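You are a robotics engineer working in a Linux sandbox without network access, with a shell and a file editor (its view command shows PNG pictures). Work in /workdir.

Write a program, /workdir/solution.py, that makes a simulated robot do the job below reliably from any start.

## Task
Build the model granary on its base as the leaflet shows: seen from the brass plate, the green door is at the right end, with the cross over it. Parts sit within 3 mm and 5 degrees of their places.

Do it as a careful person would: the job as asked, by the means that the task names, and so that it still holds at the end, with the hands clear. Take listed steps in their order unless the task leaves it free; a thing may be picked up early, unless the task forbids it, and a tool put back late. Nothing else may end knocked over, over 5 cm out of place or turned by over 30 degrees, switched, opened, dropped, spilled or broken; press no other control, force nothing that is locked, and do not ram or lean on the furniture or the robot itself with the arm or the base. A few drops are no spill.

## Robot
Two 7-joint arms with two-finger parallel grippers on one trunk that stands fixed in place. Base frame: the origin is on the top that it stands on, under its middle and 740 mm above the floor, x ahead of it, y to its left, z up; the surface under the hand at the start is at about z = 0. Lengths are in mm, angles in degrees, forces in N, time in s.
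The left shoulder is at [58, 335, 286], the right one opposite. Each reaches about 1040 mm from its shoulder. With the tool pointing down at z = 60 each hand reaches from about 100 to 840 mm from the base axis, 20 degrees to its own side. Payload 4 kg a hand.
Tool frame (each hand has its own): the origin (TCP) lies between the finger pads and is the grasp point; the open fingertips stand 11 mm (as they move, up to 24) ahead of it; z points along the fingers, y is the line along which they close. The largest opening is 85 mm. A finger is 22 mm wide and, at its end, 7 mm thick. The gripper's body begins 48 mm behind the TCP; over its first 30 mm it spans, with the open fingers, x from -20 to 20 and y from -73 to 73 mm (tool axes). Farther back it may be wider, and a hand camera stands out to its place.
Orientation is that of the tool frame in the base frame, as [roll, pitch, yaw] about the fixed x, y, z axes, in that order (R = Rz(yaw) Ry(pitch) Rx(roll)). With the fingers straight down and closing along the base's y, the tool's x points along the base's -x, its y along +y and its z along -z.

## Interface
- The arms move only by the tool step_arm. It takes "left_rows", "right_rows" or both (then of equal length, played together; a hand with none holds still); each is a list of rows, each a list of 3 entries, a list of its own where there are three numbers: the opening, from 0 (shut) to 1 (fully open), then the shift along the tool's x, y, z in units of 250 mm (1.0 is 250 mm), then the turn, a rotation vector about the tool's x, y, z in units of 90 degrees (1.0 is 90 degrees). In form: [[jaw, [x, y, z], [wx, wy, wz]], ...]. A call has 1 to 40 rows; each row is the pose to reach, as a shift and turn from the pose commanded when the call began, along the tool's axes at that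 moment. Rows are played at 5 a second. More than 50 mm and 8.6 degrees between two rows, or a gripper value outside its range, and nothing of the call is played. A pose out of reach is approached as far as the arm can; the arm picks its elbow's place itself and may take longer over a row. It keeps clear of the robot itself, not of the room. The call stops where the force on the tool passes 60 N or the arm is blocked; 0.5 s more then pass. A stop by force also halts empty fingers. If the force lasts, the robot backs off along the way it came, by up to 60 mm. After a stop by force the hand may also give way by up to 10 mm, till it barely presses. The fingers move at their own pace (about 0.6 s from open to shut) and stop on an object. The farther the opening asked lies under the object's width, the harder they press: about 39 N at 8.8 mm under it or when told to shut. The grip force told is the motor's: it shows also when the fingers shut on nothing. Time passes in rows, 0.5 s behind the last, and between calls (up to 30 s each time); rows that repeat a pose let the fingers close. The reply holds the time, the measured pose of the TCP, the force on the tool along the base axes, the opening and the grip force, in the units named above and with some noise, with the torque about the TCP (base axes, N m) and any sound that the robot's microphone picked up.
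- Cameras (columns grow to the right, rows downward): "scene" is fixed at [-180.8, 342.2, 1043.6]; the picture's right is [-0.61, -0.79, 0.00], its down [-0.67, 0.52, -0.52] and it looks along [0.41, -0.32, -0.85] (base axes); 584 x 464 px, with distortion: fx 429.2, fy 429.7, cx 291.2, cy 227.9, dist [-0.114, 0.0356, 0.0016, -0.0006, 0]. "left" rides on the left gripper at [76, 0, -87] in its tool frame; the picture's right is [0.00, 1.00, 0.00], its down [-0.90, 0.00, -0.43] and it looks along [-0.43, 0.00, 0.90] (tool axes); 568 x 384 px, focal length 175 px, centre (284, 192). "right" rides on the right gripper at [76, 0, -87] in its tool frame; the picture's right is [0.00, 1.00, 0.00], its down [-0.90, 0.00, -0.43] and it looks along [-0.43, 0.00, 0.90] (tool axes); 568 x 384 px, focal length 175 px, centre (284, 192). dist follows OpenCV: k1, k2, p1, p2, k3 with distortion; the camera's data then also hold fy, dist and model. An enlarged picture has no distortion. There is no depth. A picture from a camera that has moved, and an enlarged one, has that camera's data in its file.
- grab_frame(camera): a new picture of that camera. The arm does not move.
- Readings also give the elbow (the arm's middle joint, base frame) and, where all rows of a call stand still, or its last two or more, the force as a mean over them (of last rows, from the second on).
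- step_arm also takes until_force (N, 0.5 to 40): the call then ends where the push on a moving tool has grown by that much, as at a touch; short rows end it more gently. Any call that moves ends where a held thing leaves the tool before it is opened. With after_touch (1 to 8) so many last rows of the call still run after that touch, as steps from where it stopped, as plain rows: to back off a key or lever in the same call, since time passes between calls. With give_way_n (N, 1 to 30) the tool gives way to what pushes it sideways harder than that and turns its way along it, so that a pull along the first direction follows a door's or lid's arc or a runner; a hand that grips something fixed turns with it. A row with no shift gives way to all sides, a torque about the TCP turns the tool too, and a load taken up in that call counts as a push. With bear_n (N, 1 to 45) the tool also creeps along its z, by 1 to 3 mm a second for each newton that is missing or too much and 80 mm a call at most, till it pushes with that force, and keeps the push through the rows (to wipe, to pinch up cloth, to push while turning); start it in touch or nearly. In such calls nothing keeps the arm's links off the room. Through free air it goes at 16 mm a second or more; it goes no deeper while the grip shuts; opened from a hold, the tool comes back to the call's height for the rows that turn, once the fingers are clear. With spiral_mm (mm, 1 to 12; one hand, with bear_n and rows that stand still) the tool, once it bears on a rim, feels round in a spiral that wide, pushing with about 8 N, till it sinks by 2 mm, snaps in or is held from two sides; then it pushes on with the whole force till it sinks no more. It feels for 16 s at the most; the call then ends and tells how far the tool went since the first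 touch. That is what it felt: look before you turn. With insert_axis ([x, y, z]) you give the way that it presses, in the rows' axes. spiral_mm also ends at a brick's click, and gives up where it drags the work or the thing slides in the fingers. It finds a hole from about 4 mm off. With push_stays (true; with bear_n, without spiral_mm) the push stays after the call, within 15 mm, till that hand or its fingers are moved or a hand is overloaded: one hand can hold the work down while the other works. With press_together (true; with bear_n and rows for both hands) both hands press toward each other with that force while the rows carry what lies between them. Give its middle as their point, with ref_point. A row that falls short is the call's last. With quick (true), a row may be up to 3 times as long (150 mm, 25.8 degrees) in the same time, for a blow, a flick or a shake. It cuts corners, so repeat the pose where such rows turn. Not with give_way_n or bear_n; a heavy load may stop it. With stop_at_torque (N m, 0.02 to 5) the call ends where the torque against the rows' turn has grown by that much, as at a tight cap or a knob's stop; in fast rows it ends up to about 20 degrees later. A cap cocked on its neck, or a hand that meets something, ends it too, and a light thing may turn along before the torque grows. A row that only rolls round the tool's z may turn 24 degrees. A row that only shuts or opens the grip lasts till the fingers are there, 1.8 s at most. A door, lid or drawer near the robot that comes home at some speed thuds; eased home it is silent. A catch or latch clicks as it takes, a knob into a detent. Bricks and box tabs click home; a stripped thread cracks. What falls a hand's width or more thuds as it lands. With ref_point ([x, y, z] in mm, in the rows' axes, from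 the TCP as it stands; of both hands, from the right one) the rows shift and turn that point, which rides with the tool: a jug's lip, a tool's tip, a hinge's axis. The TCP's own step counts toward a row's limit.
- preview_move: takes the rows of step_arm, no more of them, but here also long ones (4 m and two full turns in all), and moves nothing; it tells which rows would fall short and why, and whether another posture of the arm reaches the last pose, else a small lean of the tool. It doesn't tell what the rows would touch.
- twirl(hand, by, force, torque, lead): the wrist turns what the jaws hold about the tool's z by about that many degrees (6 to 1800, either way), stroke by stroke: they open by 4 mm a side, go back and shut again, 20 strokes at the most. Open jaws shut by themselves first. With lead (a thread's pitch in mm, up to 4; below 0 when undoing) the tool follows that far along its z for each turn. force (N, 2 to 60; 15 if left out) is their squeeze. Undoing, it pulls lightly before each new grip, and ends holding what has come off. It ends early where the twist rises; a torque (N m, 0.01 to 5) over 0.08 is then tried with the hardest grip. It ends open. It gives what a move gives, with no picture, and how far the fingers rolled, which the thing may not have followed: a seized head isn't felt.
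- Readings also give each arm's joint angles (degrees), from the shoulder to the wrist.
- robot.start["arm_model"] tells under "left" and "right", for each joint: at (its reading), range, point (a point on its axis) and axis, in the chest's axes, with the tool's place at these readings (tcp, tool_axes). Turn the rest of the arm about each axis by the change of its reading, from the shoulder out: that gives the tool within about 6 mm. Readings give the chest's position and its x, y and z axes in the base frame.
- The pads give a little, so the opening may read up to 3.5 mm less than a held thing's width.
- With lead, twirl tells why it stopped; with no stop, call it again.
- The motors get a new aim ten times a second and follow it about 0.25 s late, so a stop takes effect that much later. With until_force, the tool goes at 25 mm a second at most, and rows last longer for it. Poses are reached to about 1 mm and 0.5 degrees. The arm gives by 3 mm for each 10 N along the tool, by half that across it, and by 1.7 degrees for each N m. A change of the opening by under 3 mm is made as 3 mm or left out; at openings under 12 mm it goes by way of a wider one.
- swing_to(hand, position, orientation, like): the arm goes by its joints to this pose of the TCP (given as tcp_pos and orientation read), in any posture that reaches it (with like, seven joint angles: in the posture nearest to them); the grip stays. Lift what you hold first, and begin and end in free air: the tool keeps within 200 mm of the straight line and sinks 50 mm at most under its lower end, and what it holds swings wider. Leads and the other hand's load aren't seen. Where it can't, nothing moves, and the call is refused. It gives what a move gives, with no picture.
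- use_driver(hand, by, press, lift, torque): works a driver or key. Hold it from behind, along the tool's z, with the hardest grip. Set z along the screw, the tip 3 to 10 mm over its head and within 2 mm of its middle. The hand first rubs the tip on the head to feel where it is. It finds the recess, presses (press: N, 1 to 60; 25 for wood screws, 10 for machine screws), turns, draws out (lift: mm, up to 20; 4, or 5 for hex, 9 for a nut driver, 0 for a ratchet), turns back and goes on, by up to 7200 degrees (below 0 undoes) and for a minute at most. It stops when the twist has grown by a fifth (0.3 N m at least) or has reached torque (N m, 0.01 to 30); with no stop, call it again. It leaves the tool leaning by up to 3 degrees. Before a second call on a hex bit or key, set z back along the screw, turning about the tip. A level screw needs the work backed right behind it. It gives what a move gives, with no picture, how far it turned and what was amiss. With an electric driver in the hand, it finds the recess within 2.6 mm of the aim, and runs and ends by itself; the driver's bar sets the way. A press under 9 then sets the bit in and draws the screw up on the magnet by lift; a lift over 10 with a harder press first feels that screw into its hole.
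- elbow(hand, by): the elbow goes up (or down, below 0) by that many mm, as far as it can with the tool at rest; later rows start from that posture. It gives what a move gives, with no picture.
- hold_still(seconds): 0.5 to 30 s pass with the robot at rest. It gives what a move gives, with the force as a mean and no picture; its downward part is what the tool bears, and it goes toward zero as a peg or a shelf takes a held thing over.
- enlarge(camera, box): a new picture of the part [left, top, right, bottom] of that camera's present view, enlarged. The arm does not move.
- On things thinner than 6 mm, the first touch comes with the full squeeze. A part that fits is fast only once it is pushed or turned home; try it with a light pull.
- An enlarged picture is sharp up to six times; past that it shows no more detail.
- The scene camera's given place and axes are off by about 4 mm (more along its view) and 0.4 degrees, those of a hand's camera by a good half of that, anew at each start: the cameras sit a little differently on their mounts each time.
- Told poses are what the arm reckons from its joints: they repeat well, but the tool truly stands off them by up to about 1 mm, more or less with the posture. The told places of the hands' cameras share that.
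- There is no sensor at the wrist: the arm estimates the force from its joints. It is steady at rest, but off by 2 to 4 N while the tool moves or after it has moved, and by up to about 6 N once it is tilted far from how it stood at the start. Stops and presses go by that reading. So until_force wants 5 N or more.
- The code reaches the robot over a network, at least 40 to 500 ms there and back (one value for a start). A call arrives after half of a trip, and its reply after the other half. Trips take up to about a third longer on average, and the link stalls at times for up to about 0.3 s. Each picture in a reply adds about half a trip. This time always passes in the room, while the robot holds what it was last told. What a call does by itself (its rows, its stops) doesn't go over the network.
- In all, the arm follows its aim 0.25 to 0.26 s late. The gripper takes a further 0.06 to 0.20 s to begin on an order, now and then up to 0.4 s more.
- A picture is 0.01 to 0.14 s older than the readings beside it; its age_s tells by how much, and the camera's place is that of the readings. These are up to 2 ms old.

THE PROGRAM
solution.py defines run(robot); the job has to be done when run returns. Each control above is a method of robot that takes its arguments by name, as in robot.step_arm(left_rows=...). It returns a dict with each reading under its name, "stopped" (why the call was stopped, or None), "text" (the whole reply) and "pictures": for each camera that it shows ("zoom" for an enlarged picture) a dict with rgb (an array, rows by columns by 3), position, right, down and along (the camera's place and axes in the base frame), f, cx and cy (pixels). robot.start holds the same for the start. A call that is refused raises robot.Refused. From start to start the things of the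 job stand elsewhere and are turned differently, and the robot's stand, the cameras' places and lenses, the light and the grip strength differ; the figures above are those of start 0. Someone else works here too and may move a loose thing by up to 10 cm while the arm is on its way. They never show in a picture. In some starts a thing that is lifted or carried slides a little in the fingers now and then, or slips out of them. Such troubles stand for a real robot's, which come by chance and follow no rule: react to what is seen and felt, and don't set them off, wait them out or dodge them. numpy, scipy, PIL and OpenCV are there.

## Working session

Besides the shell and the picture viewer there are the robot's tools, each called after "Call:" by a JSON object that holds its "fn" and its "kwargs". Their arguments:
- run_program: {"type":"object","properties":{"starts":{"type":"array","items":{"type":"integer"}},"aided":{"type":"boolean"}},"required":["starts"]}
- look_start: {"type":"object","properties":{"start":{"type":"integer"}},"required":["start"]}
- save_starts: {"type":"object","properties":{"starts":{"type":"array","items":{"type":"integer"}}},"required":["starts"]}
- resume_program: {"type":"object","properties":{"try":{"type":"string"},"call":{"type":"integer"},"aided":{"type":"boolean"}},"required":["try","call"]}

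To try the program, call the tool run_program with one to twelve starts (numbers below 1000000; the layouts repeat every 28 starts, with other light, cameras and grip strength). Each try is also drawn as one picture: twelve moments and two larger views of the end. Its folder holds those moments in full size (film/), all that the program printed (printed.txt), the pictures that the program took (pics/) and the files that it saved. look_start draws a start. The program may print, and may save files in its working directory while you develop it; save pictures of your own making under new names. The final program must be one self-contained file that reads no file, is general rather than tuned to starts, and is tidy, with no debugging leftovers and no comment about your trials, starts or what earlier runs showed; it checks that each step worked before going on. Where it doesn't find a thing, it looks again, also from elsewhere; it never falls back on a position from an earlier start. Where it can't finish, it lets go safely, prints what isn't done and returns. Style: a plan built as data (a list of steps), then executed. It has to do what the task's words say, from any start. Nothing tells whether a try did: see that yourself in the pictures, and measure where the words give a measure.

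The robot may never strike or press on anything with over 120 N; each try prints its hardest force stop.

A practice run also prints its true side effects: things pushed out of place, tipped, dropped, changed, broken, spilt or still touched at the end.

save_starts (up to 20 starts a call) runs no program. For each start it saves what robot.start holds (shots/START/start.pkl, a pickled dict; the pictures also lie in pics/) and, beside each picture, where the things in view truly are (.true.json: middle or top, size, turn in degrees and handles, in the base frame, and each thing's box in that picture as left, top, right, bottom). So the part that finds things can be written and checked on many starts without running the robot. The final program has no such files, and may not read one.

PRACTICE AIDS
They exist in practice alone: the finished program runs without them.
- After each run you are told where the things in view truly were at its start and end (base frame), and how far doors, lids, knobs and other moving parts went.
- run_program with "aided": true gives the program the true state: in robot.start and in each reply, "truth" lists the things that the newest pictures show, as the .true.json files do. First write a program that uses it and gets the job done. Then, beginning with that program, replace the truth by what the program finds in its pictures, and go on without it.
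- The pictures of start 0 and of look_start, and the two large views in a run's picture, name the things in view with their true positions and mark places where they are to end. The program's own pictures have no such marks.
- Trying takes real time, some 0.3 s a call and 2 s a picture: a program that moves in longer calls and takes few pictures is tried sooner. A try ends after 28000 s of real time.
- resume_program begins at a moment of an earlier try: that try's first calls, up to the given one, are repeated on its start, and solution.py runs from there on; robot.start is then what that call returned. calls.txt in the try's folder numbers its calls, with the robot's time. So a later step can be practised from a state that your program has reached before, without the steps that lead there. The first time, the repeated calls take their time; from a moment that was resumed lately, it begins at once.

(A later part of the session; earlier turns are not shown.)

View /workdir/v/a.png

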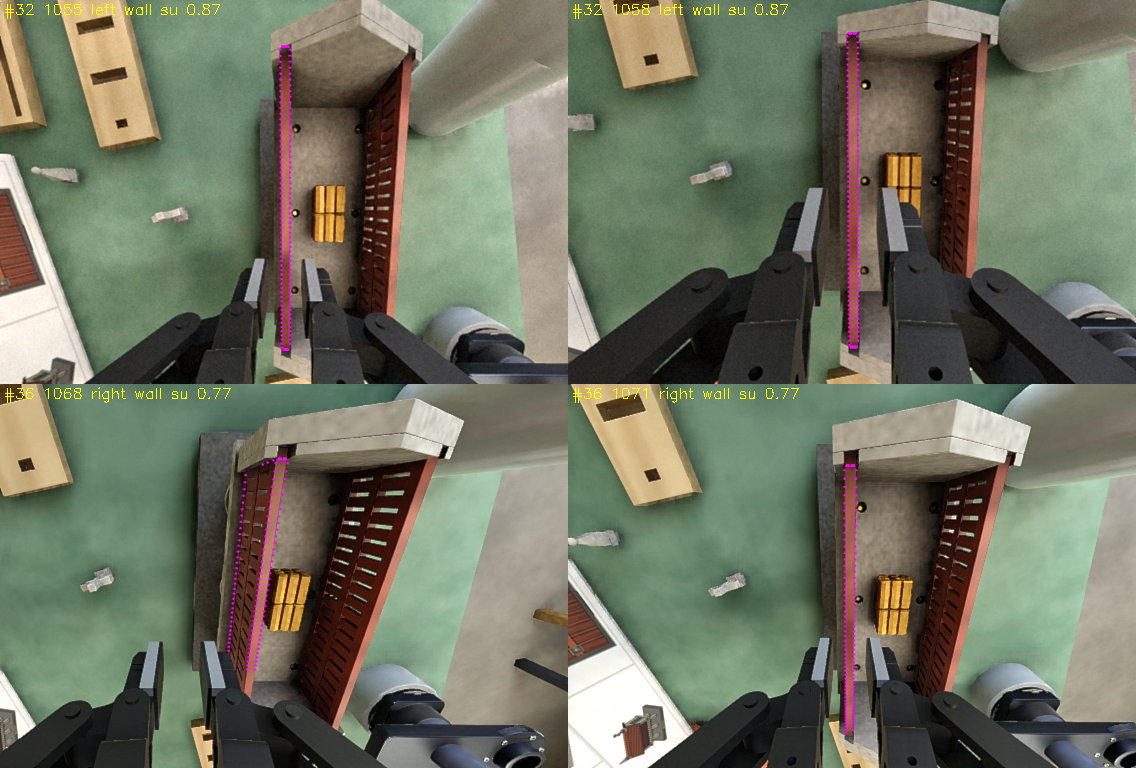

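```bash
cd /workdir && ls && wc -l src/*.py && ls runs | tail -20 && mkdir -p bak && tar czf bak/035.tgz src
```

```text
bak
build.sh
core.py
dev.py
devlog.py
devtail.py
dg.py
e1.py
e10.py
e11.py
e12.py
e13.py
e14.py
e15.py
e16.py
e2.py
e3.py
e4.py
e5.py
e6.py
e7.py
e8.py
e9.py
ed.py
emb.py
ev.py
fake.py
geo.py
inj.py
lay
lay2
lg.sh
lib0.py
m1.py
m2.py
m3.py
m4.py
m5.py
map.py
mk.sh
mklay.py
mont.py
mountL0.pkl
mountR0.pkl
pics
reg.py
res.py
rf.py
rs.py
runs
rw.py
sf.py
shots
sim.py
solution.py
src
start0
t1.py
t10.py
t11.py
t12.py
t13.py
t14.py
t15.py
t16.py
t2.py
t20.py
t21.py
t3.py
t30.py
t31.py
t32.py
t33.py
t34.py
t35.py
t36.py
t37.py
t38.py
t39.py
t4.py
t40.py
t41.py
t42.py
t43.py
t44.py
t5.py
t50.py
t51.py
t52.py
t53.py
t54.py
t55.py
t56.py
t57.py
t6.py
t60.py
t61.py
t62.py
t63.py
t64.py
t65.py
t66.py
t7.py
t8.py
t9.py
th.py
ts.py
v
   226 src/a_geom.py
    31 src/b_grip.py
   140 src/c_parts.py
   224 src/d_fit.py
    48 src/e_table.py
   213 src/f_arm.py
   247 src/g_find.py
   362 src/h_cell.py
   309 src/i_plan.py
    37 src/j_steps.py
   290 src/k_build.py
   205 src/l_run.py
  2332 total
026_start20
027_start0
027_start1
027_start10
027_start11
027_start12
027_start14
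027_start15
027_start3
027_start4
027_start6
027_start8
027_start9
028_start9
029_start14
030_start10
031_start10
032_start4
033_start1
034_start1
```

```bash
cd /workdir && cat src/l_run.py src/j_steps.py
```

```text
# ---------------------------------------------------------------- carrying out the plan

MOVES, TROUBLES = 40, 8


class Builder:
    """Does the steps move by move, and tries again where one fails."""

    def __init__(self, robot):
        self.cell = Cell(robot)
        self.hands = Hands(self.cell)
        self.done, self.built = 0, {}

    def work(self):
        actions = {Survey: self.survey, MakeRoom: self.make_room, Put: self.put, Centre: self.centre}
        moves, troubles, lost = Counter(), Counter(), None
        while self.done < len(PLAN):
            step = PLAN[self.done]
            moves[step.name] += 1
            if moves[step.name] > MOVES or troubles[step.name] >= TROUBLES:
                raise Trouble(f"no way is left for {step.name}")
            try:
                if lost:
                    thing, lost = lost, None
                    self.recover(thing)
                if actions[type(step)](step):
                    self.done += 1
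                    for arm in self.cell.arms:
                        arm.shunned.clear()
            except Trouble as trouble:
                print(f"{step.name}: {trouble}")
                troubles[step.name] += 1
                lost = getattr(trouble, "thing", None)

    def recover(self, thing):
        """Find a thing again after it slipped or was moved, and go back to any step that has come undone."""
        for arm in self.cell.arms:
            if not (arm.load or self.cell.at_rest(arm)):
                arm.set_jaw(arm.width + GAP)
                arm.move(shift(z=40.0) @ arm.aim, 12.0)
        if thing not in self.held():
            self.cell.search(thing)
        for name, part in list(self.built.items()):
            true = self.built["base"].pose @ part.place
            if np.greater(apart(nearest_alike(part.kind, part.pose, true), true), (6.0, 10.0)).any():
                self.undo(name)

    def undo(self, name):
        part = self.built.pop(name)
        part.place = part.carrier = None
        self.done = min(self.done, [step.name for step in PLAN].index(name))

    def held(self):
        return [arm.load for arm in self.cell.arms if arm.load]

    def loose(self):
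        """The parts that are neither built in nor lost."""
        return [part for kind in dict.fromkeys(step.kind for step in PUTS) for part in self.cell.of_kind(kind) if part.place is None]

    def frame(self, things):
        """The base's pose as some built things tell it."""
        planned, seen = (np.vstack([carry(getattr(thing, key), thing.shape.corners) for thing in things]) for key in ("place", "pose"))
        spreads = [(points - points.mean(0)) @ [1, 1j, 0] for points in (planned, seen)]
        return shift(*seen.mean(0)) @ turn(z=np.angle(np.vdot(*spreads), deg=True)) @ shift(*-planned.mean(0))

    def site(self, step):
        """Where a step's part belongs, going by the parts that guide it."""
        return Site(self.frame([self.built[name] for name in step.on]) @ step.place, step.rise)

    def survey(self, _):
        by_arm = self.cell.first_survey()
        self.cell.take_stock(by_arm)
        self.cell.orient(sum(by_arm.values(), []))
        self.built["base"], = self.cell.of_kind(BASE)
        for thing in [thing for thing in self.cell.things if thing.lost][:1]:
            with contextlib.suppress(Trouble):
                self.cell.search(thing)
        self.cell.tried.clear()
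        return True

    def make_room(self, _):
        """Shift one thing that the parts built ahead of it would put out of easy reach; tells whether none is left."""
        for kind, count in {step.kind: k for k, step in enumerate(PUTS)}.items():
            ahead = [Body(step.kind.shape, self.built["base"].pose @ step.place) for step in PUTS[:count]]
            gone = [part for part in self.loose() if part.kind in [step.kind for step in PUTS[:count + 1]]]
            for part in self.cell.of_kind(kind):
                now, later = Planner(self.cell, part.carrier or part), Planner(self.cell, part, gone, ahead)
                if part in self.held():
                    part.shifted = True
                    return self.hands.put_aside(part, ahead)
                if self.held() or now.thing.shifted:
                    continue
                if part.carrier:
                    leg = now.shunt(ahead)
                    if leg:
                        return self.hands.slide(part.carrier, leg)
                elif later.effort(now.start) > now.effort(now.start) + 2.5 and (leg := now.aside()):
                    return self.hands.pick(part, leg.pick)
        return True

    def put(self, step):
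        """Make one move toward a step, first clearing away what lies on the base; tells whether its part is in."""
        base = self.built["base"]
        if base.lost:
            raise Lost(base)
        if step.name in self.built:
            return True
        site = self.site(step)
        loose = sorted(self.loose(), key=lambda part: apart(part.pose, site.pose)[0])
        strays = [part for part in loose if clearance(carry(part.pose, part.shape.corners) * [1, 1, 0] + 10 * UP, [base.body], 0.0) < -4.0]
        urgent = self.held() or [part for part in loose if part.unwanted] or strays
        parts = urgent or [part for part in loose if part.kind is step.kind]
        if not parts:
            raise Lost(next(thing for thing in self.cell.things if thing.kind is step.kind and thing.lost), "has not been found")
        for onward, part in itertools.product((True, False), parts):
            planner = Planner(self.cell, part)
            leg = part.kind is step.kind and not part.unwanted and planner.way(site) if onward else planner.aside()
            if not leg:
                continue
            if part not in self.held():
                return self.hands.pick(part, leg.pick)
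            if leg.taker:
                return self.hands.hand_over(part, leg.put, leg.taker)
            return self.seat(part, leg.put, step) if leg.put.site is site else self.hands.set_down(part, leg.put)
        return self.clear_way(parts[0])

    def clear_way(self, part):
        """Let the fingers get at a part: have a loose neighbour set aside, or push the part away, or else take off what was built last."""
        def free_without(gone):
            planner = Planner(self.cell, part, gone)
            return planner.holds(planner.start)

        skin, hemmed_in = carry(part.pose, part.shape.skin(5.0)), not free_without([])
        others = [other for other in self.loose() if other is not part and not other.unwanted]
        neighbours, built = sorted(others, key=lambda other: clearance(skin, [other.body], 200.0))[:3], list(self.built.values())[1:]
        for count, neighbour in enumerate(neighbours, 1):
            if hemmed_in and free_without(neighbours[:count]):
                neighbour.unwanted = True
                return
        if part not in self.held() and (leg := Planner(self.cell, part).push()):
            self.hands.push(part, leg)
        elif hemmed_in and free_without(neighbours + built):
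            built[-1].unwanted = True
            self.undo(list(self.built)[-1])
        else:
            raise Trouble(f"the {part.kind.name} cannot be moved")

    def seat(self, part, hold, step):
        """Measure a step's guides, put its part in, and see that it sits in its place."""
        arm, guides = hold.arm, [self.built[name] for name in step.on]
        region = surroundings(Body(part.shape, hold.site.pose), 28.0)
        if not part.kind.small:
            region = np.vstack([region] + [surroundings(guide.body, 5.0) for guide in guides])
        views = self.hands.approach(arm, hold.tool, (step.rise + HOVER) * UP, guides, region)
        for guide in guides:
            self.hands.measure(guide, views, (5, 5, 3, 0, 0, 2), (3, 3, 2, 0, 0, 1))
        site = self.site(step)
        self.hands.insert(arm, site, step.vias)
        views = self.hands.two_views(arm, [part], surroundings(part.body, 15.0))
        self.hands.measure(part, views, (3, 3, 3, 3, 3, 3), (2, 2, 1, 1, 1, 2), site.pose)
        part.pose = nearest_alike(part.kind, part.pose, site.pose)
        error = offset(site.pose, part.pose)
        if np.linalg.norm(error[:2]) > 4.0 or abs(error[2]) > 3.0 or np.linalg.norm(error[3:5]) > 4.0:
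            raise Trouble(f"the {part.kind.name} sits askew")
        part.place, part.carrier = step.place, self.built["base"]
        self.built[step.name] = part
        return True

    def centre(self, step):
        """Take up the play of a built part: shift it, with what stands on it, until it is true over the base."""
        base, group = self.built["base"], [self.built[name] for name in step.group]
        part = group[0]
        region = np.vstack([surroundings(thing.body, 5.0) for thing in (base, *group)])
        for _ in range(3):
            leg = Planner(self.cell, part).leg(Site(part.pose, 0.0), Site(part.pose, 0.0))
            if leg is None:
                print(f"{step.name}: not done, as the fingers cannot get at it")
                break
            arm = leg.pick.arm
            arm.set_jaw(leg.pick.grasp.width + GAP)
            views = self.hands.approach(arm, leg.pick.tool, 90.0 * leg.pick.exit, [part, base], region)
            for thing in (base, part):
                self.hands.measure(thing, views, (4, 4, 2, 0, 0, 1), (2, 2, 1, 0, 0, 0.7))
            true = base.pose @ part.place
            if np.linalg.norm(carry(part.pose - true, part.shape.corners)[:, :2], axis=1).max() < step.within:
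                break
            self.hands.shut_on(part, leg.pick)
            move = slid(part.pose, true) @ inverse(part.pose)
            arm.load = None
            arm.move(move @ arm.aim, 0.8, until_force=10.0)
            for thing in group:
                thing.pose = move @ thing.pose
            self.hands.release(arm, part, leg.pick.exit)
        return True


def run(robot):
    builder = Builder(robot)
    try:
        builder.work()
    except (Trouble, robot.Refused) as trouble:
        print(f"Stopped: {trouble}.  Not done: {', '.join(step.name for step in PLAN[builder.done:])}.")
    else:
        print("The granary is built.")
    builder.hands.withdraw()
# ---------------------------------------------------------------- the plan

# Find everything on the table.
Survey = namedtuple("Survey", "name")

# Bring nearer whatever would be hard to get at when its turn comes.
MakeRoom = namedtuple("MakeRoom", "name")

# Bring a part of some kind to its place in the base's frame.  It slides down into that over the last `rise`
# millimetres, guided by the parts of the steps that are named under `on`, and is led in by way of any `vias`.
Put = namedtuple("Put", "name kind place rise on vias", defaults=[()])

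# Shift the first of a group of built parts, and the others with it, unless it is `within` so much of its place.
Centre = namedtuple("Centre", "name group within")

# A groove's inner lip is the higher one: a wall passes well outside it, and leans on it to pass the outer lip.
PAST_LIPS = [(0, -1.9, 76.5), (0, -1.9, 72.3), (0, 0.8, 67.7), (0, 0.8, 63.0)]

PLAN = [
    Survey("looking over the table"),
    MakeRoom("making room"),
    *(Put(f"pillar {k}", PILLAR, shift(x, y, 12.0), 10.0, ["base"]) for k, (x, y) in enumerate(SOCKETS, 1)),
    *(Put(f"capstone {k}", CAPSTONE, shift(x, y, 68.0), 21.0, [f"pillar {k}"]) for k, (x, y) in enumerate(SOCKETS, 1)),
    Put("floor", FLOOR, shift(z=79.0), 10.0, ["base"]),
    Put("door gable", DOOR_GABLE, shift(ENDS[0], 0, 91.0), 10.0, ["floor"]),
    Put("plain gable", PLAIN_GABLE, shift(ENDS[1], 0, 91.0) @ turn(z=180), 10.0, ["floor"]),
    Put("front wall", WALL, shift(0, -37.8, 91.0), 73.5, ["door gable", "plain gable"], PAST_LIPS),
    Put("back wall", WALL, shift(0, 37.8, 91.0) @ turn(z=180), 73.5, ["door gable", "plain gable"], PAST_LIPS),
    Centre("centring the floor", ["floor", "door gable", "plain gable", "front wall", "back wall"], 1.4),
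    Put("roof", ROOF, shift(z=150.0), 36.0, ["door gable", "plain gable"]),
    Put("cross", CROSS, shift(ENDS[0], 0, 197.0), 10.0, ["roof"]),
    Put("pinnacle", PINNACLE, shift(ENDS[1], 0, 197.0), 10.0, ["roof"]),
    Centre("centring the roof", ["roof", "cross", "pinnacle"], 1.9),
]
PUTS = [step for step in PLAN if isinstance(step, Put)]
```

```bash
cd /workdir && cat src/k_build.py
```

```text
# ---------------------------------------------------------------- handling parts

PLAIN_SIGHT = 0.4
TOUCH = 7.0


def surroundings(body, margin):
    """The corners of a box round a body."""
    corners = body.shape.corners
    return carry(body.pose, box(*zip(corners.min(0) - margin, corners.max(0) + margin)))


def nearest_alike(kind, pose, other):
    """Of the turns of a pose that look alike, the one nearest to another pose."""
    return min(pose @ kind.symmetries, key=lambda alike: apart(alike, other)[1])


def slid(start, end):
    """The pose reached by sliding on a level top from one pose toward another."""
    return nudge(start, offset(start, end) * [1, 1, 0, 0, 0, 1])


class Hands:
    """Measures, takes, passes and sets down parts, each time by sight and then by feel."""

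    def __init__(self, cell):
        self.cell = cell

    def measure(self, thing, views, wide, fine, *guesses):
        """Correct a thing's pose from the views, beginning where it was and at any other guesses."""
        arms = self.cell.arms
        others = self.cell.bodies(thing, *(arm.load for arm in arms)) + [body for arm in arms if arm.waits for body in arm.bodies()]
        fits = [fit(Body(thing.shape, pose), views, others, freedom(wide), freedom(fine)) for pose in (thing.pose, *guesses)]
        found = max(fits, key=lambda one: one.support)
        if found.support < PLAIN_SIGHT or found.count < 12:
            raise Lost(thing)
        self.cell.relocate(thing, found.pose)

    def sight_whole(self, arm):
        """Fit the held part in one picture: it may well have slid down, but it seldom swings round the pads."""
        shape, pose, pads = arm.load.shape, arm.pose @ arm.held, arm.pose @ PADS
        slide = np.r_[unit(UP - arm.pose[2, 1] * arm.pose[:3, 1]), 0.0, 0.0, 0.0]
        view = arm.photograph(np.vstack([surroundings(Body(shape, pose), 6.0) - drop * slide[:3] for drop in (0.0, 8.0)]))
        view.screens = view.screens[:2]

        def slid_down(drop):
            wide = np.column_stack([7 * slide, freedom((2.5, 0.7, 1, 0, 0, 0), pads)])
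            fine = np.column_stack([2 * slide, freedom((0.5, 0.5, 0.3, 0.5, 0.15, 0.5), pads)])
            return fit(Body(shape, nudge(pose, -drop * slide)), [view], [], wide, fine)

        def swung(angle, wide=(4, 0.7, 5, 1, 8, 1)):
            start = pads @ turn(y=angle) @ inverse(pads) @ pose
            return fit(Body(shape, start), [view], [], *(freedom(slack, pads, (pads - start)[:3, 3]) for slack in (wide, (2, 0.5, 2, 1, 3, 1))))

        found = slid_down(0)
        guesses = [(0.06, slid_down, 10), (0.1, slid_down, 20), (0.15, swung, 0, (1.5, 1, 1.5, 3.5, 2, 3.5))]
        for lead, guess, *amounts in guesses + [(0.2, swung, angle) for angle in (0, 13, -13, 26, -26)]:
            if found.support + lead < 0.95:
                other = guess(*amounts)
                if other.support > found.support + (lead if found.support >= PLAIN_SIGHT else lead / 2):
                    found = other
        return found, view

    def sight_edge(self, arm):
        """Fit a wall that is held edge-on in close-ups, where its breadth and its end tell whether it has slid, tipped or both."""
        pose, whole = arm.pose @ arm.held, arm.view_from(arm.pose)
        points = np.vstack([edge_points(Body(WALL.shape, pose), whole, [], 2.0)[0], carry(arm.pose, oblong(22, 6, 24))])
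        rows = whole.project(points)[:, 1]
        halves = np.array_split(points[np.argsort(rows)[:np.sum(rows < 235)]], 2)
        views = [arm.photograph(np.vstack([half + 8.0 * UP, half - 12.0 * UP]), margin=6.0) for half in halves]
        for view in views:
            view.screens = view.screens[:2]

        def fitted(start, wide, fine):
            pads = (arm.pose @ PADS - start)[:3, 3]
            return fit(Body(WALL.shape, start), views, [], freedom(wide, start, pads), freedom(fine, start, pads))

        slid_down = fitted(pose, (0.7, 0.7, 10, 0, 0, 0), (0.7, 0.5, 6, 0.2, 0.1, 0.5))
        tipped = fitted(pose, (0.7, 0.7, 0, 0, 12, 0), (0.7, 0.5, 0.2, 0.2, 6, 0.5))
        found = tipped if tipped.support > slid_down.support + 0.005 else slid_down
        both = fitted(found.pose, (0.7, 0.7, 3, 0, 3, 0), (0.7, 0.5, 10, 0.2, 10, 0.5))
        return both if both.support > found.support + 0.04 else found, views[0]

    def measure_load(self, arm):
        """Correct how the held part sits in the fingers; returns a picture of it."""
        part = arm.load
        found, view = (self.sight_edge if part.kind is WALL and arm.width < 10.0 else self.sight_whole)(arm)
        if found.support < PLAIN_SIGHT:
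            part.unwanted = True
            raise Trouble(f"the {part.kind.name} does not sit in the fingers as it should")
        arm.held, part.pose = inverse(arm.pose) @ found.pose, found.pose
        return view

    def tell_tenon(self, arm, view):
        """The pinnacle looks the same from four sides but for its tenon: see which way that stands out against the table."""
        part = arm.load
        masks = [view.silhouette([Body(part.shape, part.pose @ turn(z=yaw))]) for yaw in (0.0, 90.0)]
        votes = [(50.0 - paints(view)[..., 0])[ndimage.binary_erosion(one & ~other)].sum() for one, other in (masks, masks[::-1])]
        if votes[1] > votes[0]:
            arm.held = arm.held @ turn(z=90.0)
            part.pose = arm.pose @ arm.held

    def vantages(self, arm, hover, things, region):
        """Free poses beside the hover; first those from which the camera sees most of the things' edges within a region, lengthwise and across."""
        obstacles, low, high = self.cell.obstacles(arm), region.min(0), region.max(0)

        def merit(pose):
            view, seen = arm.view_from(pose), 0.0
            for thing in things:
                points, stretch = edge_points(thing.body, view, self.cell.bodies(thing, arm.load), 5.0)
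                inside = ((points > low) & (points < high)).all(1)
                sizes = inside * np.linalg.norm(stretch, axis=1) / np.linalg.norm(points - view.eye, axis=1)
                across = unit(np.cross(stretch, points - view.eye))[:, :2]
                seen += abs(np.linalg.det(sizes * across.T @ across)) ** 0.25
            return seen / np.sqrt(1.0 + arm.postures([pose])[0][0])

        ways = itertools.product((50.0, 120.0, 190.0) if (high - low).max() > 200.0 else (50.0,), range(0, 360, 45), (15.0, 50.0))
        poses = sorted((shift(*carry(turn(z=heading), [far, 0.0, lift])) @ hover for far, heading, lift in ways), key=merit, reverse=True)
        return (pose for pose in poses if self.cell.room(arm, pose, arm.hand(pose, arm.width), obstacles, 14.0) >= 14.0)

    def side_view(self, arm, hover, things, region, *onward):
        """A picture of a region from beside the hover, in a list that is empty if the arm gets to no such place."""
        poses = itertools.islice(self.vantages(arm, hover, things, region), 3)
        return [arm.photograph(region)] if any(self.cell.follow_route(arm, pose, list(onward)) for pose in poses) else []

    def approach(self, arm, tool, way, things, region):
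        """Go to the start of a way to a pose by a second point of view; returns the pictures of a region from both."""
        hover = shift(*way) @ tool
        self.cell.give_way(arm)
        views = self.side_view(arm, hover, things, region, hover, tool)
        self.cell.travel(arm, hover, tool)
        return views + [arm.photograph(region)]

    def two_views(self, arm, things, region):
        """Pictures of a region from where the hand is, and from beside there."""
        return [arm.photograph(region), *self.side_view(arm, arm.aim, things, region)]

    def descend(self, arm, tool, step, vias=()):
        """Go to a pose by feel, straight or by way of others; returns how far short of it a touch ended the move."""
        path = [pose for leg in itertools.pairwise([arm.aim, *vias, tool]) for pose in between(*leg, step)]
        return apart(arm.pose, tool)[0] if arm.follow(path, until_force=TOUCH) else 0.0

    def take_hold(self, thing, hold):
        """Measure a thing and shut the fingers on it."""
        arm = hold.arm
        depth = engagement(thing.body, hold.tool, hold.grasp.width, hold.exit)
        arm.set_jaw(hold.grasp.width + GAP)
        views = self.approach(arm, hold.tool, (max(depth, 0.0) + HOVER) * hold.exit, [thing], surroundings(thing.body, 18.0))
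        guesses = [thing.pose @ shift(x) for x in (-9.0, 9.0) if thing.kind is WALL and not thing.carrier]
        if plumb(thing.pose):
            self.measure(thing, views, (5, 5, 2, 0, 0, 15 if thing.kind.small else 3), (3, 3, 1.5, 0, 0, 5), *guesses)
        else:
            self.measure(thing, views, (5, 5, 3, *[10 if thing.kind.small else 4] * 3), (3, 3, 1.5, 5, 5, 5), *guesses)
            thing.pose = thing.kind.settled(thing.pose)
        thing.pose = nearest_alike(thing.kind, thing.pose, hold.site.pose)
        self.shut_on(thing, hold)

    def shut_on(self, thing, hold):
        """Bring the open fingers round a thing by feel, shut them, and see by the opening that they have it."""
        arm, width, tool = hold.arm, hold.grasp.width, thing.pose @ inverse(hold.site.pose) @ hold.tool
        depth = engagement(thing.body, tool, width, hold.exit)
        hover = shift(*(depth + HOVER) * hold.exit) @ tool
        arm.home_in(shift(*(depth + 6.0) * hold.exit) @ tool, 15.0)
        if self.descend(arm, tool, 5.0) > 2.0:
            arm.move(hover, 15.0)
            arm.shunned.append(tool)
            raise Lost(thing, "is not clear for the fingers")
        missed = offset(np.eye(4), inverse(tool) @ arm.pose)[:3] * [1, 0, 1]
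        arm.set_jaw(width - 10.0)
        if abs(arm.width - width) > 4.0:
            arm.set_jaw(max(width, arm.width) + GAP)
            arm.move(hover, 15.0)
            raise Lost(thing)
        arm.load, arm.grasp = thing, hold.grasp
        arm.held = inverse(tool @ shift(*missed)) @ thing.pose

    def release(self, arm, thing, exit_=UP):
        """Let go, and draw the fingers clear."""
        arm.load = None
        arm.set_jaw(arm.grasp.width + GAP)
        arm.move(shift(*(engagement(thing.body, arm.aim, arm.width, exit_) + HOVER) * exit_) @ arm.aim, 12.0)

    def pick(self, part, hold):
        arm = hold.arm
        self.take_hold(part, hold)
        part.carrier = None
        arm.move(shift(z=max(hold.site.rise, 8.0)) @ arm.aim, 4.0)
        arm.move(shift(*(HOVER if hold.exit is UP else 2 * HOVER) * hold.exit) @ arm.aim, 12.0)
        view = self.measure_load(arm)
        if part.kind is PINNACLE:
            self.tell_tenon(arm, view)

    def hand_over(self, part, giver, taker):
        """Hold the part out, and let go once the other hand has it."""
        self.cell.travel(giver.arm, giver.tool)
        part.pose, giver.arm.waits = giver.site.pose, True
        try:
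            self.take_hold(part, taker)
            self.release(giver.arm, part, giver.exit)
        finally:
            giver.arm.waits = False
        self.measure_load(taker.arm)

    def set_down(self, part, hold):
        """Lower the held part on to the table."""
        arm = hold.arm
        self.cell.travel(arm, shift(*HOVER * (hold.exit + 0.3 * UP)) @ hold.tool, hold.tool)
        with contextlib.suppress(Trouble):
            self.measure_load(arm)
        target = nearest_alike(part.kind, hold.site.pose, part.pose)
        if not self.descend(arm, shift(z=6.0) @ target @ inverse(arm.held), 4.0):
            self.descend(arm, shift(z=-1.0) @ target @ inverse(arm.held), 1.2)
        self.release(arm, part, hold.exit)
        part.pose, part.unwanted = target, False

    def goes_in(self, arm, target, height, step, vias=()):
        """Lower the held part by feel to a height over its place; tells whether it got there, or nearly."""
        part = arm.load
        if self.descend(arm, shift(z=height) @ target @ inverse(arm.held), step, vias) > 3.0 or height > 0.0:
            with contextlib.suppress(Trouble):
                self.measure_load(arm)
        error = offset(shift(z=height) @ target, part.pose)
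        return error[2] < 6.0 and np.linalg.norm(error[3:5]) < 3.5

    def insert(self, arm, site, vias):
        """Lower the held part into its place and let go; a small one that meets a rim feels round for its hole."""
        part = arm.load
        self.measure_load(arm)
        target = nearest_alike(part.kind, site.pose, part.pose)
        first, *vias = (shift(*site.pose[:3, :3] @ via) @ target @ inverse(arm.held) for via in vias or [(site.rise + 3.0) * UP])
        arm.home_in(first)
        entered = self.goes_in(arm, target, max(site.rise - 14.0, -0.3), 1.2, vias)
        if not entered and part.kind.small:
            arm.follow([arm.aim] * 2, bear_n=8.0, spiral_mm=2.5, insert_axis=(-UP @ arm.aim[:3, :3]).tolist())
            entered = self.goes_in(arm, slid(target, part.pose), -0.3, 1.2)
        elif entered and site.rise > 14.0:
            entered = self.goes_in(arm, target, -0.3, 2.5)
        if not entered:
            arm.move(shift(z=site.rise + HOVER + target[2, 3] - part.pose[2, 3]) @ arm.aim, 8.0)
            part.refusals += 1
            part.unwanted |= part.refusals % 4 == 0
            if part.kind is PINNACLE and part.refusals % 2 == 0:
                arm.held = arm.held @ turn(z=90.0)
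            raise Trouble(f"the {part.kind.name} does not go in")
        part.unwanted = False
        self.release(arm, part)

    def slide(self, rack, leg):
        """Slide a rack a little way over the table."""
        arm = leg.pick.arm
        self.take_hold(rack, leg.pick)
        arm.load, rack.shifted = None, True
        move = offset(arm.aim, shift(z=0.5) @ slid(rack.pose, leg.put.site.pose) @ inverse(arm.held))
        arm.follow([nudge(arm.aim, move * share) for share in np.linspace(0.0, 1.0, 20)], until_force=20.0)
        self.cell.relocate(rack, slid(rack.pose, arm.pose @ arm.held))
        self.release(arm, rack, leg.put.exit)
        self.measure(rack, self.two_views(arm, [rack], surroundings(rack.body, 20.0)), (12, 12, 0, 0, 0, 8), (3, 3, 0, 0, 0, 3))

    def push(self, part, leg):
        """Push a lying part along with the shut fingers, and look where it has got to."""
        arm = leg.pick.arm
        arm.set_jaw(0.0)
        self.cell.travel(arm, shift(z=2 * HOVER) @ leg.pick.tool, leg.pick.tool, leg.put.tool)
        if not self.descend(arm, leg.pick.tool, 4.0):
            self.descend(arm, leg.put.tool, 5.0)
            part.pose = shift(*(arm.pose - leg.pick.tool)[:2, 3]) @ part.pose
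        arm.move(shift(*2 * HOVER * UP - 5.0 * unit((leg.put.tool - leg.pick.tool)[:3, 3])) @ arm.aim, 12.0)
        self.cell.search(part)

    def put_aside(self, part, added=()):
        """Set the held part on the open table, clear also of some added bodies."""
        leg = Planner(self.cell, part, added=added).aside()
        if leg is None:
            raise Trouble(f"there is no place for the {part.kind.name}")
        self.set_down(part, leg.put)

    def withdraw(self):
        """Put down whatever a hand still holds, and take both hands clear."""
        for arm in sorted(self.cell.arms, key=lambda arm: arm.load is None):
            with contextlib.suppress(Trouble):
                if arm.load:
                    self.put_aside(arm.load)
            with contextlib.suppress(Trouble):
                if arm.load:
                    self.descend(arm, shift(z=-lowest(arm.load.body)) @ arm.aim, 4.0)
                    self.release(arm, arm.load)
            with contextlib.suppress(Trouble):
                self.cell.park(arm)
```

```bash
cd /workdir && cat src/i_plan.py
```

```text
# ---------------------------------------------------------------- choosing arm and grasp

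# A pose for a thing, and how far it must rise to be free there.
Site = namedtuple("Site", "pose rise")

# One arm's grasp of a thing at a site: the tool's pose, and the direction in which the hand comes and goes.
Hold = namedtuple("Hold", "cost arm grasp site tool exit", defaults=[None] * 3)

# A carry in one grasp.  It ends at a site, or in the air with the other hand's hold.
Leg = namedtuple("Leg", "cost pick put taker", defaults=[None])

IN_HAND = None
HOVER = 22.0
HARDEST = 60.0
SLIDE_SHIFT, SLIDE_TURN = 38.0, 24.0


def engagement(body, tool, width, exit_):
    """How far the fingers must go in a direction to be clear of a body."""
    return (carry(body.pose, body.shape.corners) @ exit_).max() - (carry(tool, gripper(width)[0].corners) @ exit_).min()


def closing_hand(tool, width):
    """The room that a hand takes up while it closes on something."""
    return [Body(shape, tool) for shape in (*gripper(width + GAP), gripper(width)[0])]


def hands_clear(tools, widths):
    """Whether two hands keep clear of each other."""
    hands = [closing_hand(tool, width) + [Body(CAMERA_CASE, tool)] for tool, width in zip(tools, widths)]
    return all(clearance(carry(pose, shape.skin(12.0 if shape.radius > 100 else 4.0)), other, 9.0) >= 9.0
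               for one, other in (hands, hands[::-1]) for shape, pose in one)


@functools.cache
def air_poses():
    """Poses of all sorts in the room between the arms."""
    dice = np.random.default_rng(0)
    poses = np.tile(np.eye(4), (1500, 1, 1))
    poses[:, :3, :3] = Rotation.from_quat(dice.normal(size=(1500, 4))).as_matrix()
    poses[:, :3, 3] = dice.uniform((280, -130, 150), (620, 130, 340), (1500, 3))
    return poses


class Planner:
    """Finds the easiest way to bring one thing to a site, among the other things but those gone and with some bodies added."""

    def __init__(self, cell, thing, gone=(), added=()):
        self.cell, self.thing, self.kind = cell, thing, thing.kind
        self.obstacles = {arm: cell.obstacles(arm, thing, *cell.riders(thing), *gone, added=added) for arm in cell.arms}
        self.bodies = cell.bodies(thing, *cell.riders(thing), *gone) + list(added)
        self.known = {}

    def start(self):
        """The site where the thing is now."""
        if any(arm.load is self.thing for arm in self.cell.arms):
            return IN_HAND
        skin = carry(self.thing.pose, self.kind.shape.skin(3.0))
        rise = next((rise for rise in range(0, 80, 2) if clearance(skin + rise * UP, self.bodies, 0.0) > -1.5), 80)
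        return Site(self.thing.pose, rise + 2.0 * (rise > 0))

    def footprints(self):
        cloud = np.vstack([obstacles.cloud for obstacles in self.obstacles.values()])
        return cKDTree(cloud[cloud[:, 2] < 130.0, :2])

    def elbow_room(self, points):
        """How far the points are, seen from above, from anything that stands on the table."""
        return self.footprints.query(points[:, :2])[0]

    def strains(self, arm, grasps, site):
        """Tool poses for each grasp and each alike turn of the thing at a site, and how awkward they are."""
        tools = site.pose @ self.kind.symmetries @ np.array([grasp.tool for grasp in grasps])[:, None]
        tips = np.array([(own[:, 2, :3] @ gripper(grasp.width)[0].corners.T).min(1) for own, grasp in zip(tools, grasps)])
        clear = (tips + tools[..., 2, 3] > 0.9) & (tools[..., 2, 2] < 0.3)
        flat = tools[clear]
        strains = np.full(clear.shape, np.inf)
        strains[clear] = arm.strain(flat, shift(z=site.rise + HOVER) @ flat) + (np.arccos(np.clip(-flat[:, 2, 2], -1, 1)) / 0.74) ** 2
        return tools, strains

    def tightness(self, arm, tool, width, way):
        """How closely the hand passes other things along a way to a pose: 0 is clear, infinite is blocked."""
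        key = (arm, tool.round(2).tobytes(), width, way.round(1).tobytes())
            least = 7.0
            for share in (0.0, 0.2, 0.6, 1.0):
                pose = shift(*share * way) @ tool
                if least >= 1.5:
                    least = self.cell.room(arm, pose, closing_hand(pose, width), self.obstacles[arm], least)
            self.known[key] = ((7.0 - least) / 2.5) ** 2 if least >= 1.5 else np.inf

    def hold(self, arm, grasp, site, tools, strains, limit=HARDEST):
        """The best hold that one grasp leaves at a site; the hand comes from above, or else along its fingers."""
        best = None
        for k in np.argsort(strains):
            exits = [(UP, 0.0), (-tools[k, :3, 2], 3.0)] if site.rise == 0.0 and -0.98 < tools[k, 2, 2] < -0.3 else [(UP, 0.0)]
            for exit_, extra in exits:
                if strains[k] + extra < limit:
                    length = max(site.rise, engagement(Body(self.kind.shape, site.pose), tools[k], grasp.width, exit_)) + HOVER
                    cost = strains[k] + extra + self.tightness(arm, tools[k], grasp.width, length * exit_)
                    if cost < limit:
                        best, limit = Hold(cost, arm, grasp, site, tools[k], exit_), cost
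        return best

    def holds(self, site):
        """Holds of the thing at a site, or in free air if that has no pose: the easiest first, and no two much alike."""
        if site is IN_HAND:
            return [Hold(0.0, arm, arm.grasp._replace(tool=inverse(arm.held))) for arm in self.cell.arms if arm.load]
        grasps, found = self.kind.grasps, []
        costs = np.array([grasp.cost for grasp in grasps])
        traits = np.array([grasp.tool[:3] * [2.0, 0.0, 2.0, 0.07] for grasp in grasps])
        for arm in self.cell.arms:
            tools, strains = (None, np.zeros((len(grasps), 1))) if site.pose is None else self.strains(arm, grasps, site)
            bounds = costs + strains.min(1)
            while bounds.min() < HARDEST:
                k = bounds.argmin()
                hold = Hold(0.0, arm, grasps[k]) if tools is None else self.hold(arm, grasps[k], site, tools[k], strains[k])
                bounds[k] = np.inf
                if hold:
                    found.append(hold._replace(cost=hold.cost + costs[k]))
                    bounds[np.linalg.norm(traits - traits[k], axis=(1, 2)) < 0.9] = np.inf
        return sorted(found, key=lambda hold: hold.cost)

    def leg(self, start, end, limit=HARDEST):
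        """The easiest carry from one site to another in a single grasp, if there is one under the limit."""
        if start is IN_HAND:
            pick, = self.holds(IN_HAND)
            (tools,), (strains,) = self.strains(pick.arm, [pick.grasp], end)
            put = self.hold(pick.arm, pick.grasp, end, tools, strains, limit)
            return put and Leg(put.cost, pick, put)
        grasps, options, best = self.kind.grasps, [], None
        for arm in self.cell.arms:
            (picks, pick_strains), (puts, put_strains) = (self.strains(arm, grasps, site) for site in (start, end))
            for k, grasp in enumerate(grasps):
                bound = grasp.cost + pick_strains[k].min() + put_strains[k].min()
                options.append((bound, arm, grasp, (picks[k], pick_strains[k]), (puts[k], put_strains[k])))
        for bound, arm, grasp, picking, putting in sorted(options, key=lambda option: option[0]):
            if bound >= limit:
                break
            pick = self.hold(arm, grasp, start, *picking, limit - grasp.cost - putting[1].min())
            put = pick and self.hold(arm, grasp, end, *putting, limit - grasp.cost - pick.cost)
            if put:
                limit = grasp.cost + pick.cost + put.cost
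                best = Leg(limit, pick, put)
        return best

    def effort(self, site):
        """How hard it is to take hold of the thing at a site."""
        leg = self.leg(site, site)
        return leg.cost / 2 if leg else np.inf

    def free_sites(self, near, rest):
        """Places on open table where the thing can rest in a given way, the nearest to a point first."""
        points = self.cell.spots(25.0)
        points = points[np.argsort(np.linalg.norm(points - near, axis=1))]
        corners = carry(rest, self.kind.shape.corners)
        middle = (corners.min(0) + corners.max(0)) / 2 * [1, 1, 0]
        span = np.abs(corners - middle)[:, :2].max() + 35.0
        points = points[self.cell.on_table(points, span) & (self.elbow_room(points) > span)]
        yaws = np.arange(0.0, 360.0 / self.kind.turns, 30.0) if abs(rest[2, 2]) > 0.99 else np.arange(0.0, 360.0, 45.0)
        while len(points):
            yield from (Site(shift(*points[0]) @ turn(z=yaw) @ shift(*-middle) @ rest, 0.0) for yaw in yaws)
            points = points[np.linalg.norm(points - points[0], axis=1) > 70.0]

    def aside(self):
        """An easy carry to the open table, where the thing stands upright if it can."""
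        if not self.holds(self.start):
            return None
        for limit, rest in itertools.product((2.5, 10.0, HARDEST), self.kind.rests):
            for site in itertools.islice(self.free_sites(self.thing.pose[:3, 3], rest), 80):
                leg = self.leg(self.start, site, limit)
                if leg:
                    return leg
        return None

    def by_table(self, end, limit):
        """The first leg of the easiest way under the limit that sets the thing down and goes on in a new grasp."""
        near, best = (self.thing.pose[:3, 3] + end.pose[:3, 3]) / 2, None
        for rest in self.kind.rests[:1] if self.thing.pose[2, 2] > 0.9 else self.kind.rests[::-1]:
            limit -= self.kind.regrasp if best and rest[2, 2] > 0.9 else 0.0
            for site in itertools.islice(self.free_sites(near, rest), 60):
                onward = limit > 0.0 and self.leg(end, site, limit)
                first = onward and self.leg(self.start, site, limit - onward.cost)
                if first:
                    best, limit = first, first.cost + onward.cost - 0.5
        return best

    def meeting(self, giver, taker):
        """The leg that brings the thing in one hold to where the other hand can take it in another, if there is one."""
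        holds, poses = (giver, taker), air_poses() @ shift(*-self.kind.shape.centre)
        for symmetry in self.kind.symmetries if giver.arm is not taker.arm else ():
            tools = giver.grasp.tool, symmetry @ taker.grasp.tool
            if not hands_clear(tools, [hold.grasp.width for hold in holds]):
                continue
            costs = np.maximum(90.0 - self.elbow_room(air_poses()[:, :3, 3]), 0.0) / 40.0 + air_poses()[:, 2, 3] / 200.0
            for hold, tool in zip(holds, tools):
                inward = -hold.arm.side * (poses @ tool @ shift(z=-WRIST))[:, 1, 3]
                costs += hold.arm.strain(poses @ tool, poses @ tool @ shift(z=-80.0)) + (np.maximum(inward + 120.0, 0.0) / 70.0) ** 2
            for k in np.argsort(costs)[:min(30, (costs < 15.0).sum())]:
                put, take = (hold._replace(site=Site(poses[k], 0.0), tool=poses[k] @ tool, exit=-(poses[k] @ tool)[:3, 2])
                             for hold, tool in zip(holds, tools))
                if all(self.in_the_open(hold, Body(self.kind.shape, poses[k])) for hold in (put, take)):
                    return Leg(costs[k], giver, put, take)
        return None

    def in_the_open(self, hold, body):
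        return all(self.cell.room(hold.arm, pose, closing_hand(pose, hold.grasp.width) + [body], self.obstacles[hold.arm], 35.0) >= 35.0
                   for pose in (hold.tool, shift(*80.0 * hold.exit - 30.0 * UP) @ hold.tool))

    def by_hand(self, end):
        """The first leg of a way on which the thing passes from hand to hand, once or else twice."""
        firsts, lasts = self.holds(self.start)[:16], self.holds(end)[:24]
        for first, last in sorted(itertools.product(firsts, lasts), key=lambda pair: pair[0].cost + pair[1].cost):
            leg = self.meeting(first, last)
            if leg:
                return leg
        for middle in self.holds(Site(None, 0.0)) if lasts else ():
            leg = next(filter(None, (self.meeting(first, middle) for first in firsts)), None)
            if leg and any(self.meeting(middle, last) for last in lasts):
                return leg
        return None

    def way(self, end):
        """The first leg of the easiest way to a site: straight there, or by a change of grasp."""
        straight = self.leg(self.start, end)
        if not (straight or self.holds(self.start)):
            return None
        limit = straight.cost - self.kind.regrasp if straight else HARDEST
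        return self.by_table(end, limit) or straight or self.by_hand(end)

    def open_ways(self):
        """Shifts by which nothing keeps the thing from going toward open table: the best of each heading, the most useful first."""
        skin, ways = carry(self.thing.pose, self.kind.shape.skin(5.0)) + 2.0 * UP, []
        gap, room = clearance(skin, self.bodies, 0.0), self.elbow_room(skin).clip(0, 50).mean()

        def free(way):
            return clearance(skin + way, self.bodies, 0.0) > gap - 1.5 and self.cell.on_table(skin + way).all()

        def gain(way):
            return self.elbow_room(skin + way).clip(0, 50).mean() - room - 0.08 * np.linalg.norm(way)

        for heading in bearing(self.thing.pose[:, 0]) + np.arange(0, 360, 15):
            reached = itertools.takewhile(free, (carry(turn(z=heading), [far, 0.0, 0.0]) for far in range(10, 220, 10)))
            ways.append(max(reached, key=gain, default=np.zeros(3)))
        return sorted((way for way in ways if gain(way) > 3.0), key=gain, reverse=True)

    def push(self):
        """A way to set the shut fingers behind a lying thing, as low as they go, and push it toward open table."""
        skin, middle = (carry(self.thing.pose, points) for points in (self.kind.shape.skin(3.0), self.kind.shape.centre))
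        shade, fingers = np.vstack([skin - drop * UP for drop in (0.0, 10.0, 20.0)]), gripper(0.0)[0]
        ways = self.open_ways() if np.ptp(skin[:, 2]) < 45.0 else ()
        for way, height, tilt in itertools.product(ways, max(skin[:, 2].min(), 0.0) + np.array([2.0, 5.0, 9.0, 14.0]), (0, 15, 30)):
            legs = []
            for yaw, side, aside in itertools.product(range(0, 360, 90), {tilt, -tilt}, (0.0, 5.0, -5.0)):
                tool = shift(*middle[:2]) @ turn(z=bearing(way)) @ shift(y=aside) @ turn(z=yaw) @ DOWN @ turn(y=side) @ shift(z=-fingertip(0.0))
                tool = shift(z=height - lowest(Body(fingers, tool))) @ tool
                line = [shift(*-back * unit(way)) @ tool for back in np.arange(0.0, self.kind.shape.radius + 50.0, 3.0)]
                line = list(itertools.takewhile(lambda pose: clearance(shade, [Body(fingers, pose)], 7.0) < 7.0, line))
                for arm in self.cell.arms if line and clearance(skin, [Body(fingers, pose) for pose in line], 0.0) < -2.5 else ():
                    cost = abs(aside) / 5.0 + arm.strain(line[-1][None], line[:1])[0]
                    if cost < 12.0:
                        cost += sum(self.tightness(arm, line[-1], 0.0, one) for one in (2 * HOVER * UP, way))
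                        legs.append(Leg(cost, *(Hold(cost, arm, None, None, pose) for pose in (line[-1], shift(*way) @ line[-1]))))
            if any(leg.cost < 12.0 for leg in legs):
                return min(legs, key=lambda leg: leg.cost)
        return None

    def slide(self, pose):
        """The easiest way to slide the thing over the table to a pose, if nothing is in its way."""
        start, end, skin, best = Site(self.thing.pose, 0.0), Site(pose, 0.0), self.kind.loaded_skin(5.0), None
        gaps = [clearance(carry(one, skin), self.bodies, 8.0) for one in [start.pose] + between(start.pose, pose, 10.0)]
        if min(gaps) < gaps[0] - 1.0 or not self.cell.on_table(carry(pose, skin)).all():
            return None
        for arm in self.cell.arms:
            (picks, pick_strains), (puts, put_strains) = (self.strains(arm, self.kind.grasps, site) for site in (start, end))
            for k, side in np.argwhere(np.isfinite(pick_strains + put_strains)):
                grasp = self.kind.grasps[k]
                limit = (best.cost if best else HARDEST) - grasp.cost
                pick = self.hold(arm, grasp, start, picks[k, [side]], pick_strains[k, [side]], limit)
                put = pick and self.hold(arm, grasp, end, puts[k, [side]], put_strains[k, [side]], limit - pick.cost)
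                if put:
                    best = Leg(grasp.cost + pick.cost + put.cost, pick, put)
        return best

    def shunt(self, ahead):
        """A short slide of a rack, well within what leaves it in its place, that makes its parts easiest to take with some bodies added."""
        rack, riders = self.thing, self.cell.riders(self.thing)
        planner = Planner(self.cell, riders[0], [rack, *riders], ahead)
        costs = np.array([grasp.cost for grasp in planner.kind.grasps])

        def sites(pose):
            return [Site(pose @ inverse(rack.pose) @ rider.pose, 12.0) for rider in riders]

        def promise(pose):
            return sum(min((costs + planner.strains(arm, planner.kind.grasps, site)[1].min(1)).min() for arm in self.cell.arms) for site in sites(pose))

        moves = itertools.product((0.5, 1.0), range(0, 360, 30), (-1.0, -0.5, 0.0, 0.5, 1.0))
        poses = [nudge(rack.pose, np.array([*carry(turn(z=heading), [far * SLIDE_SHIFT, 0, 0]), 0, 0, spin * SLIDE_TURN])) for far, heading, spin in moves]
        best, least = None, sum(map(planner.effort, sites(rack.pose))) - 8.0
        for hope, pose in sorted(((promise(pose), pose) for pose in poses if least > 0.0), key=lambda pair: pair[0]):
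            leg = hope < least and self.slide(pose)
            effort = sum(map(planner.effort, sites(pose))) + leg.cost / 10 if leg else np.inf
            if effort < least:
                best, least = leg, effort - 0.3
        return best
```

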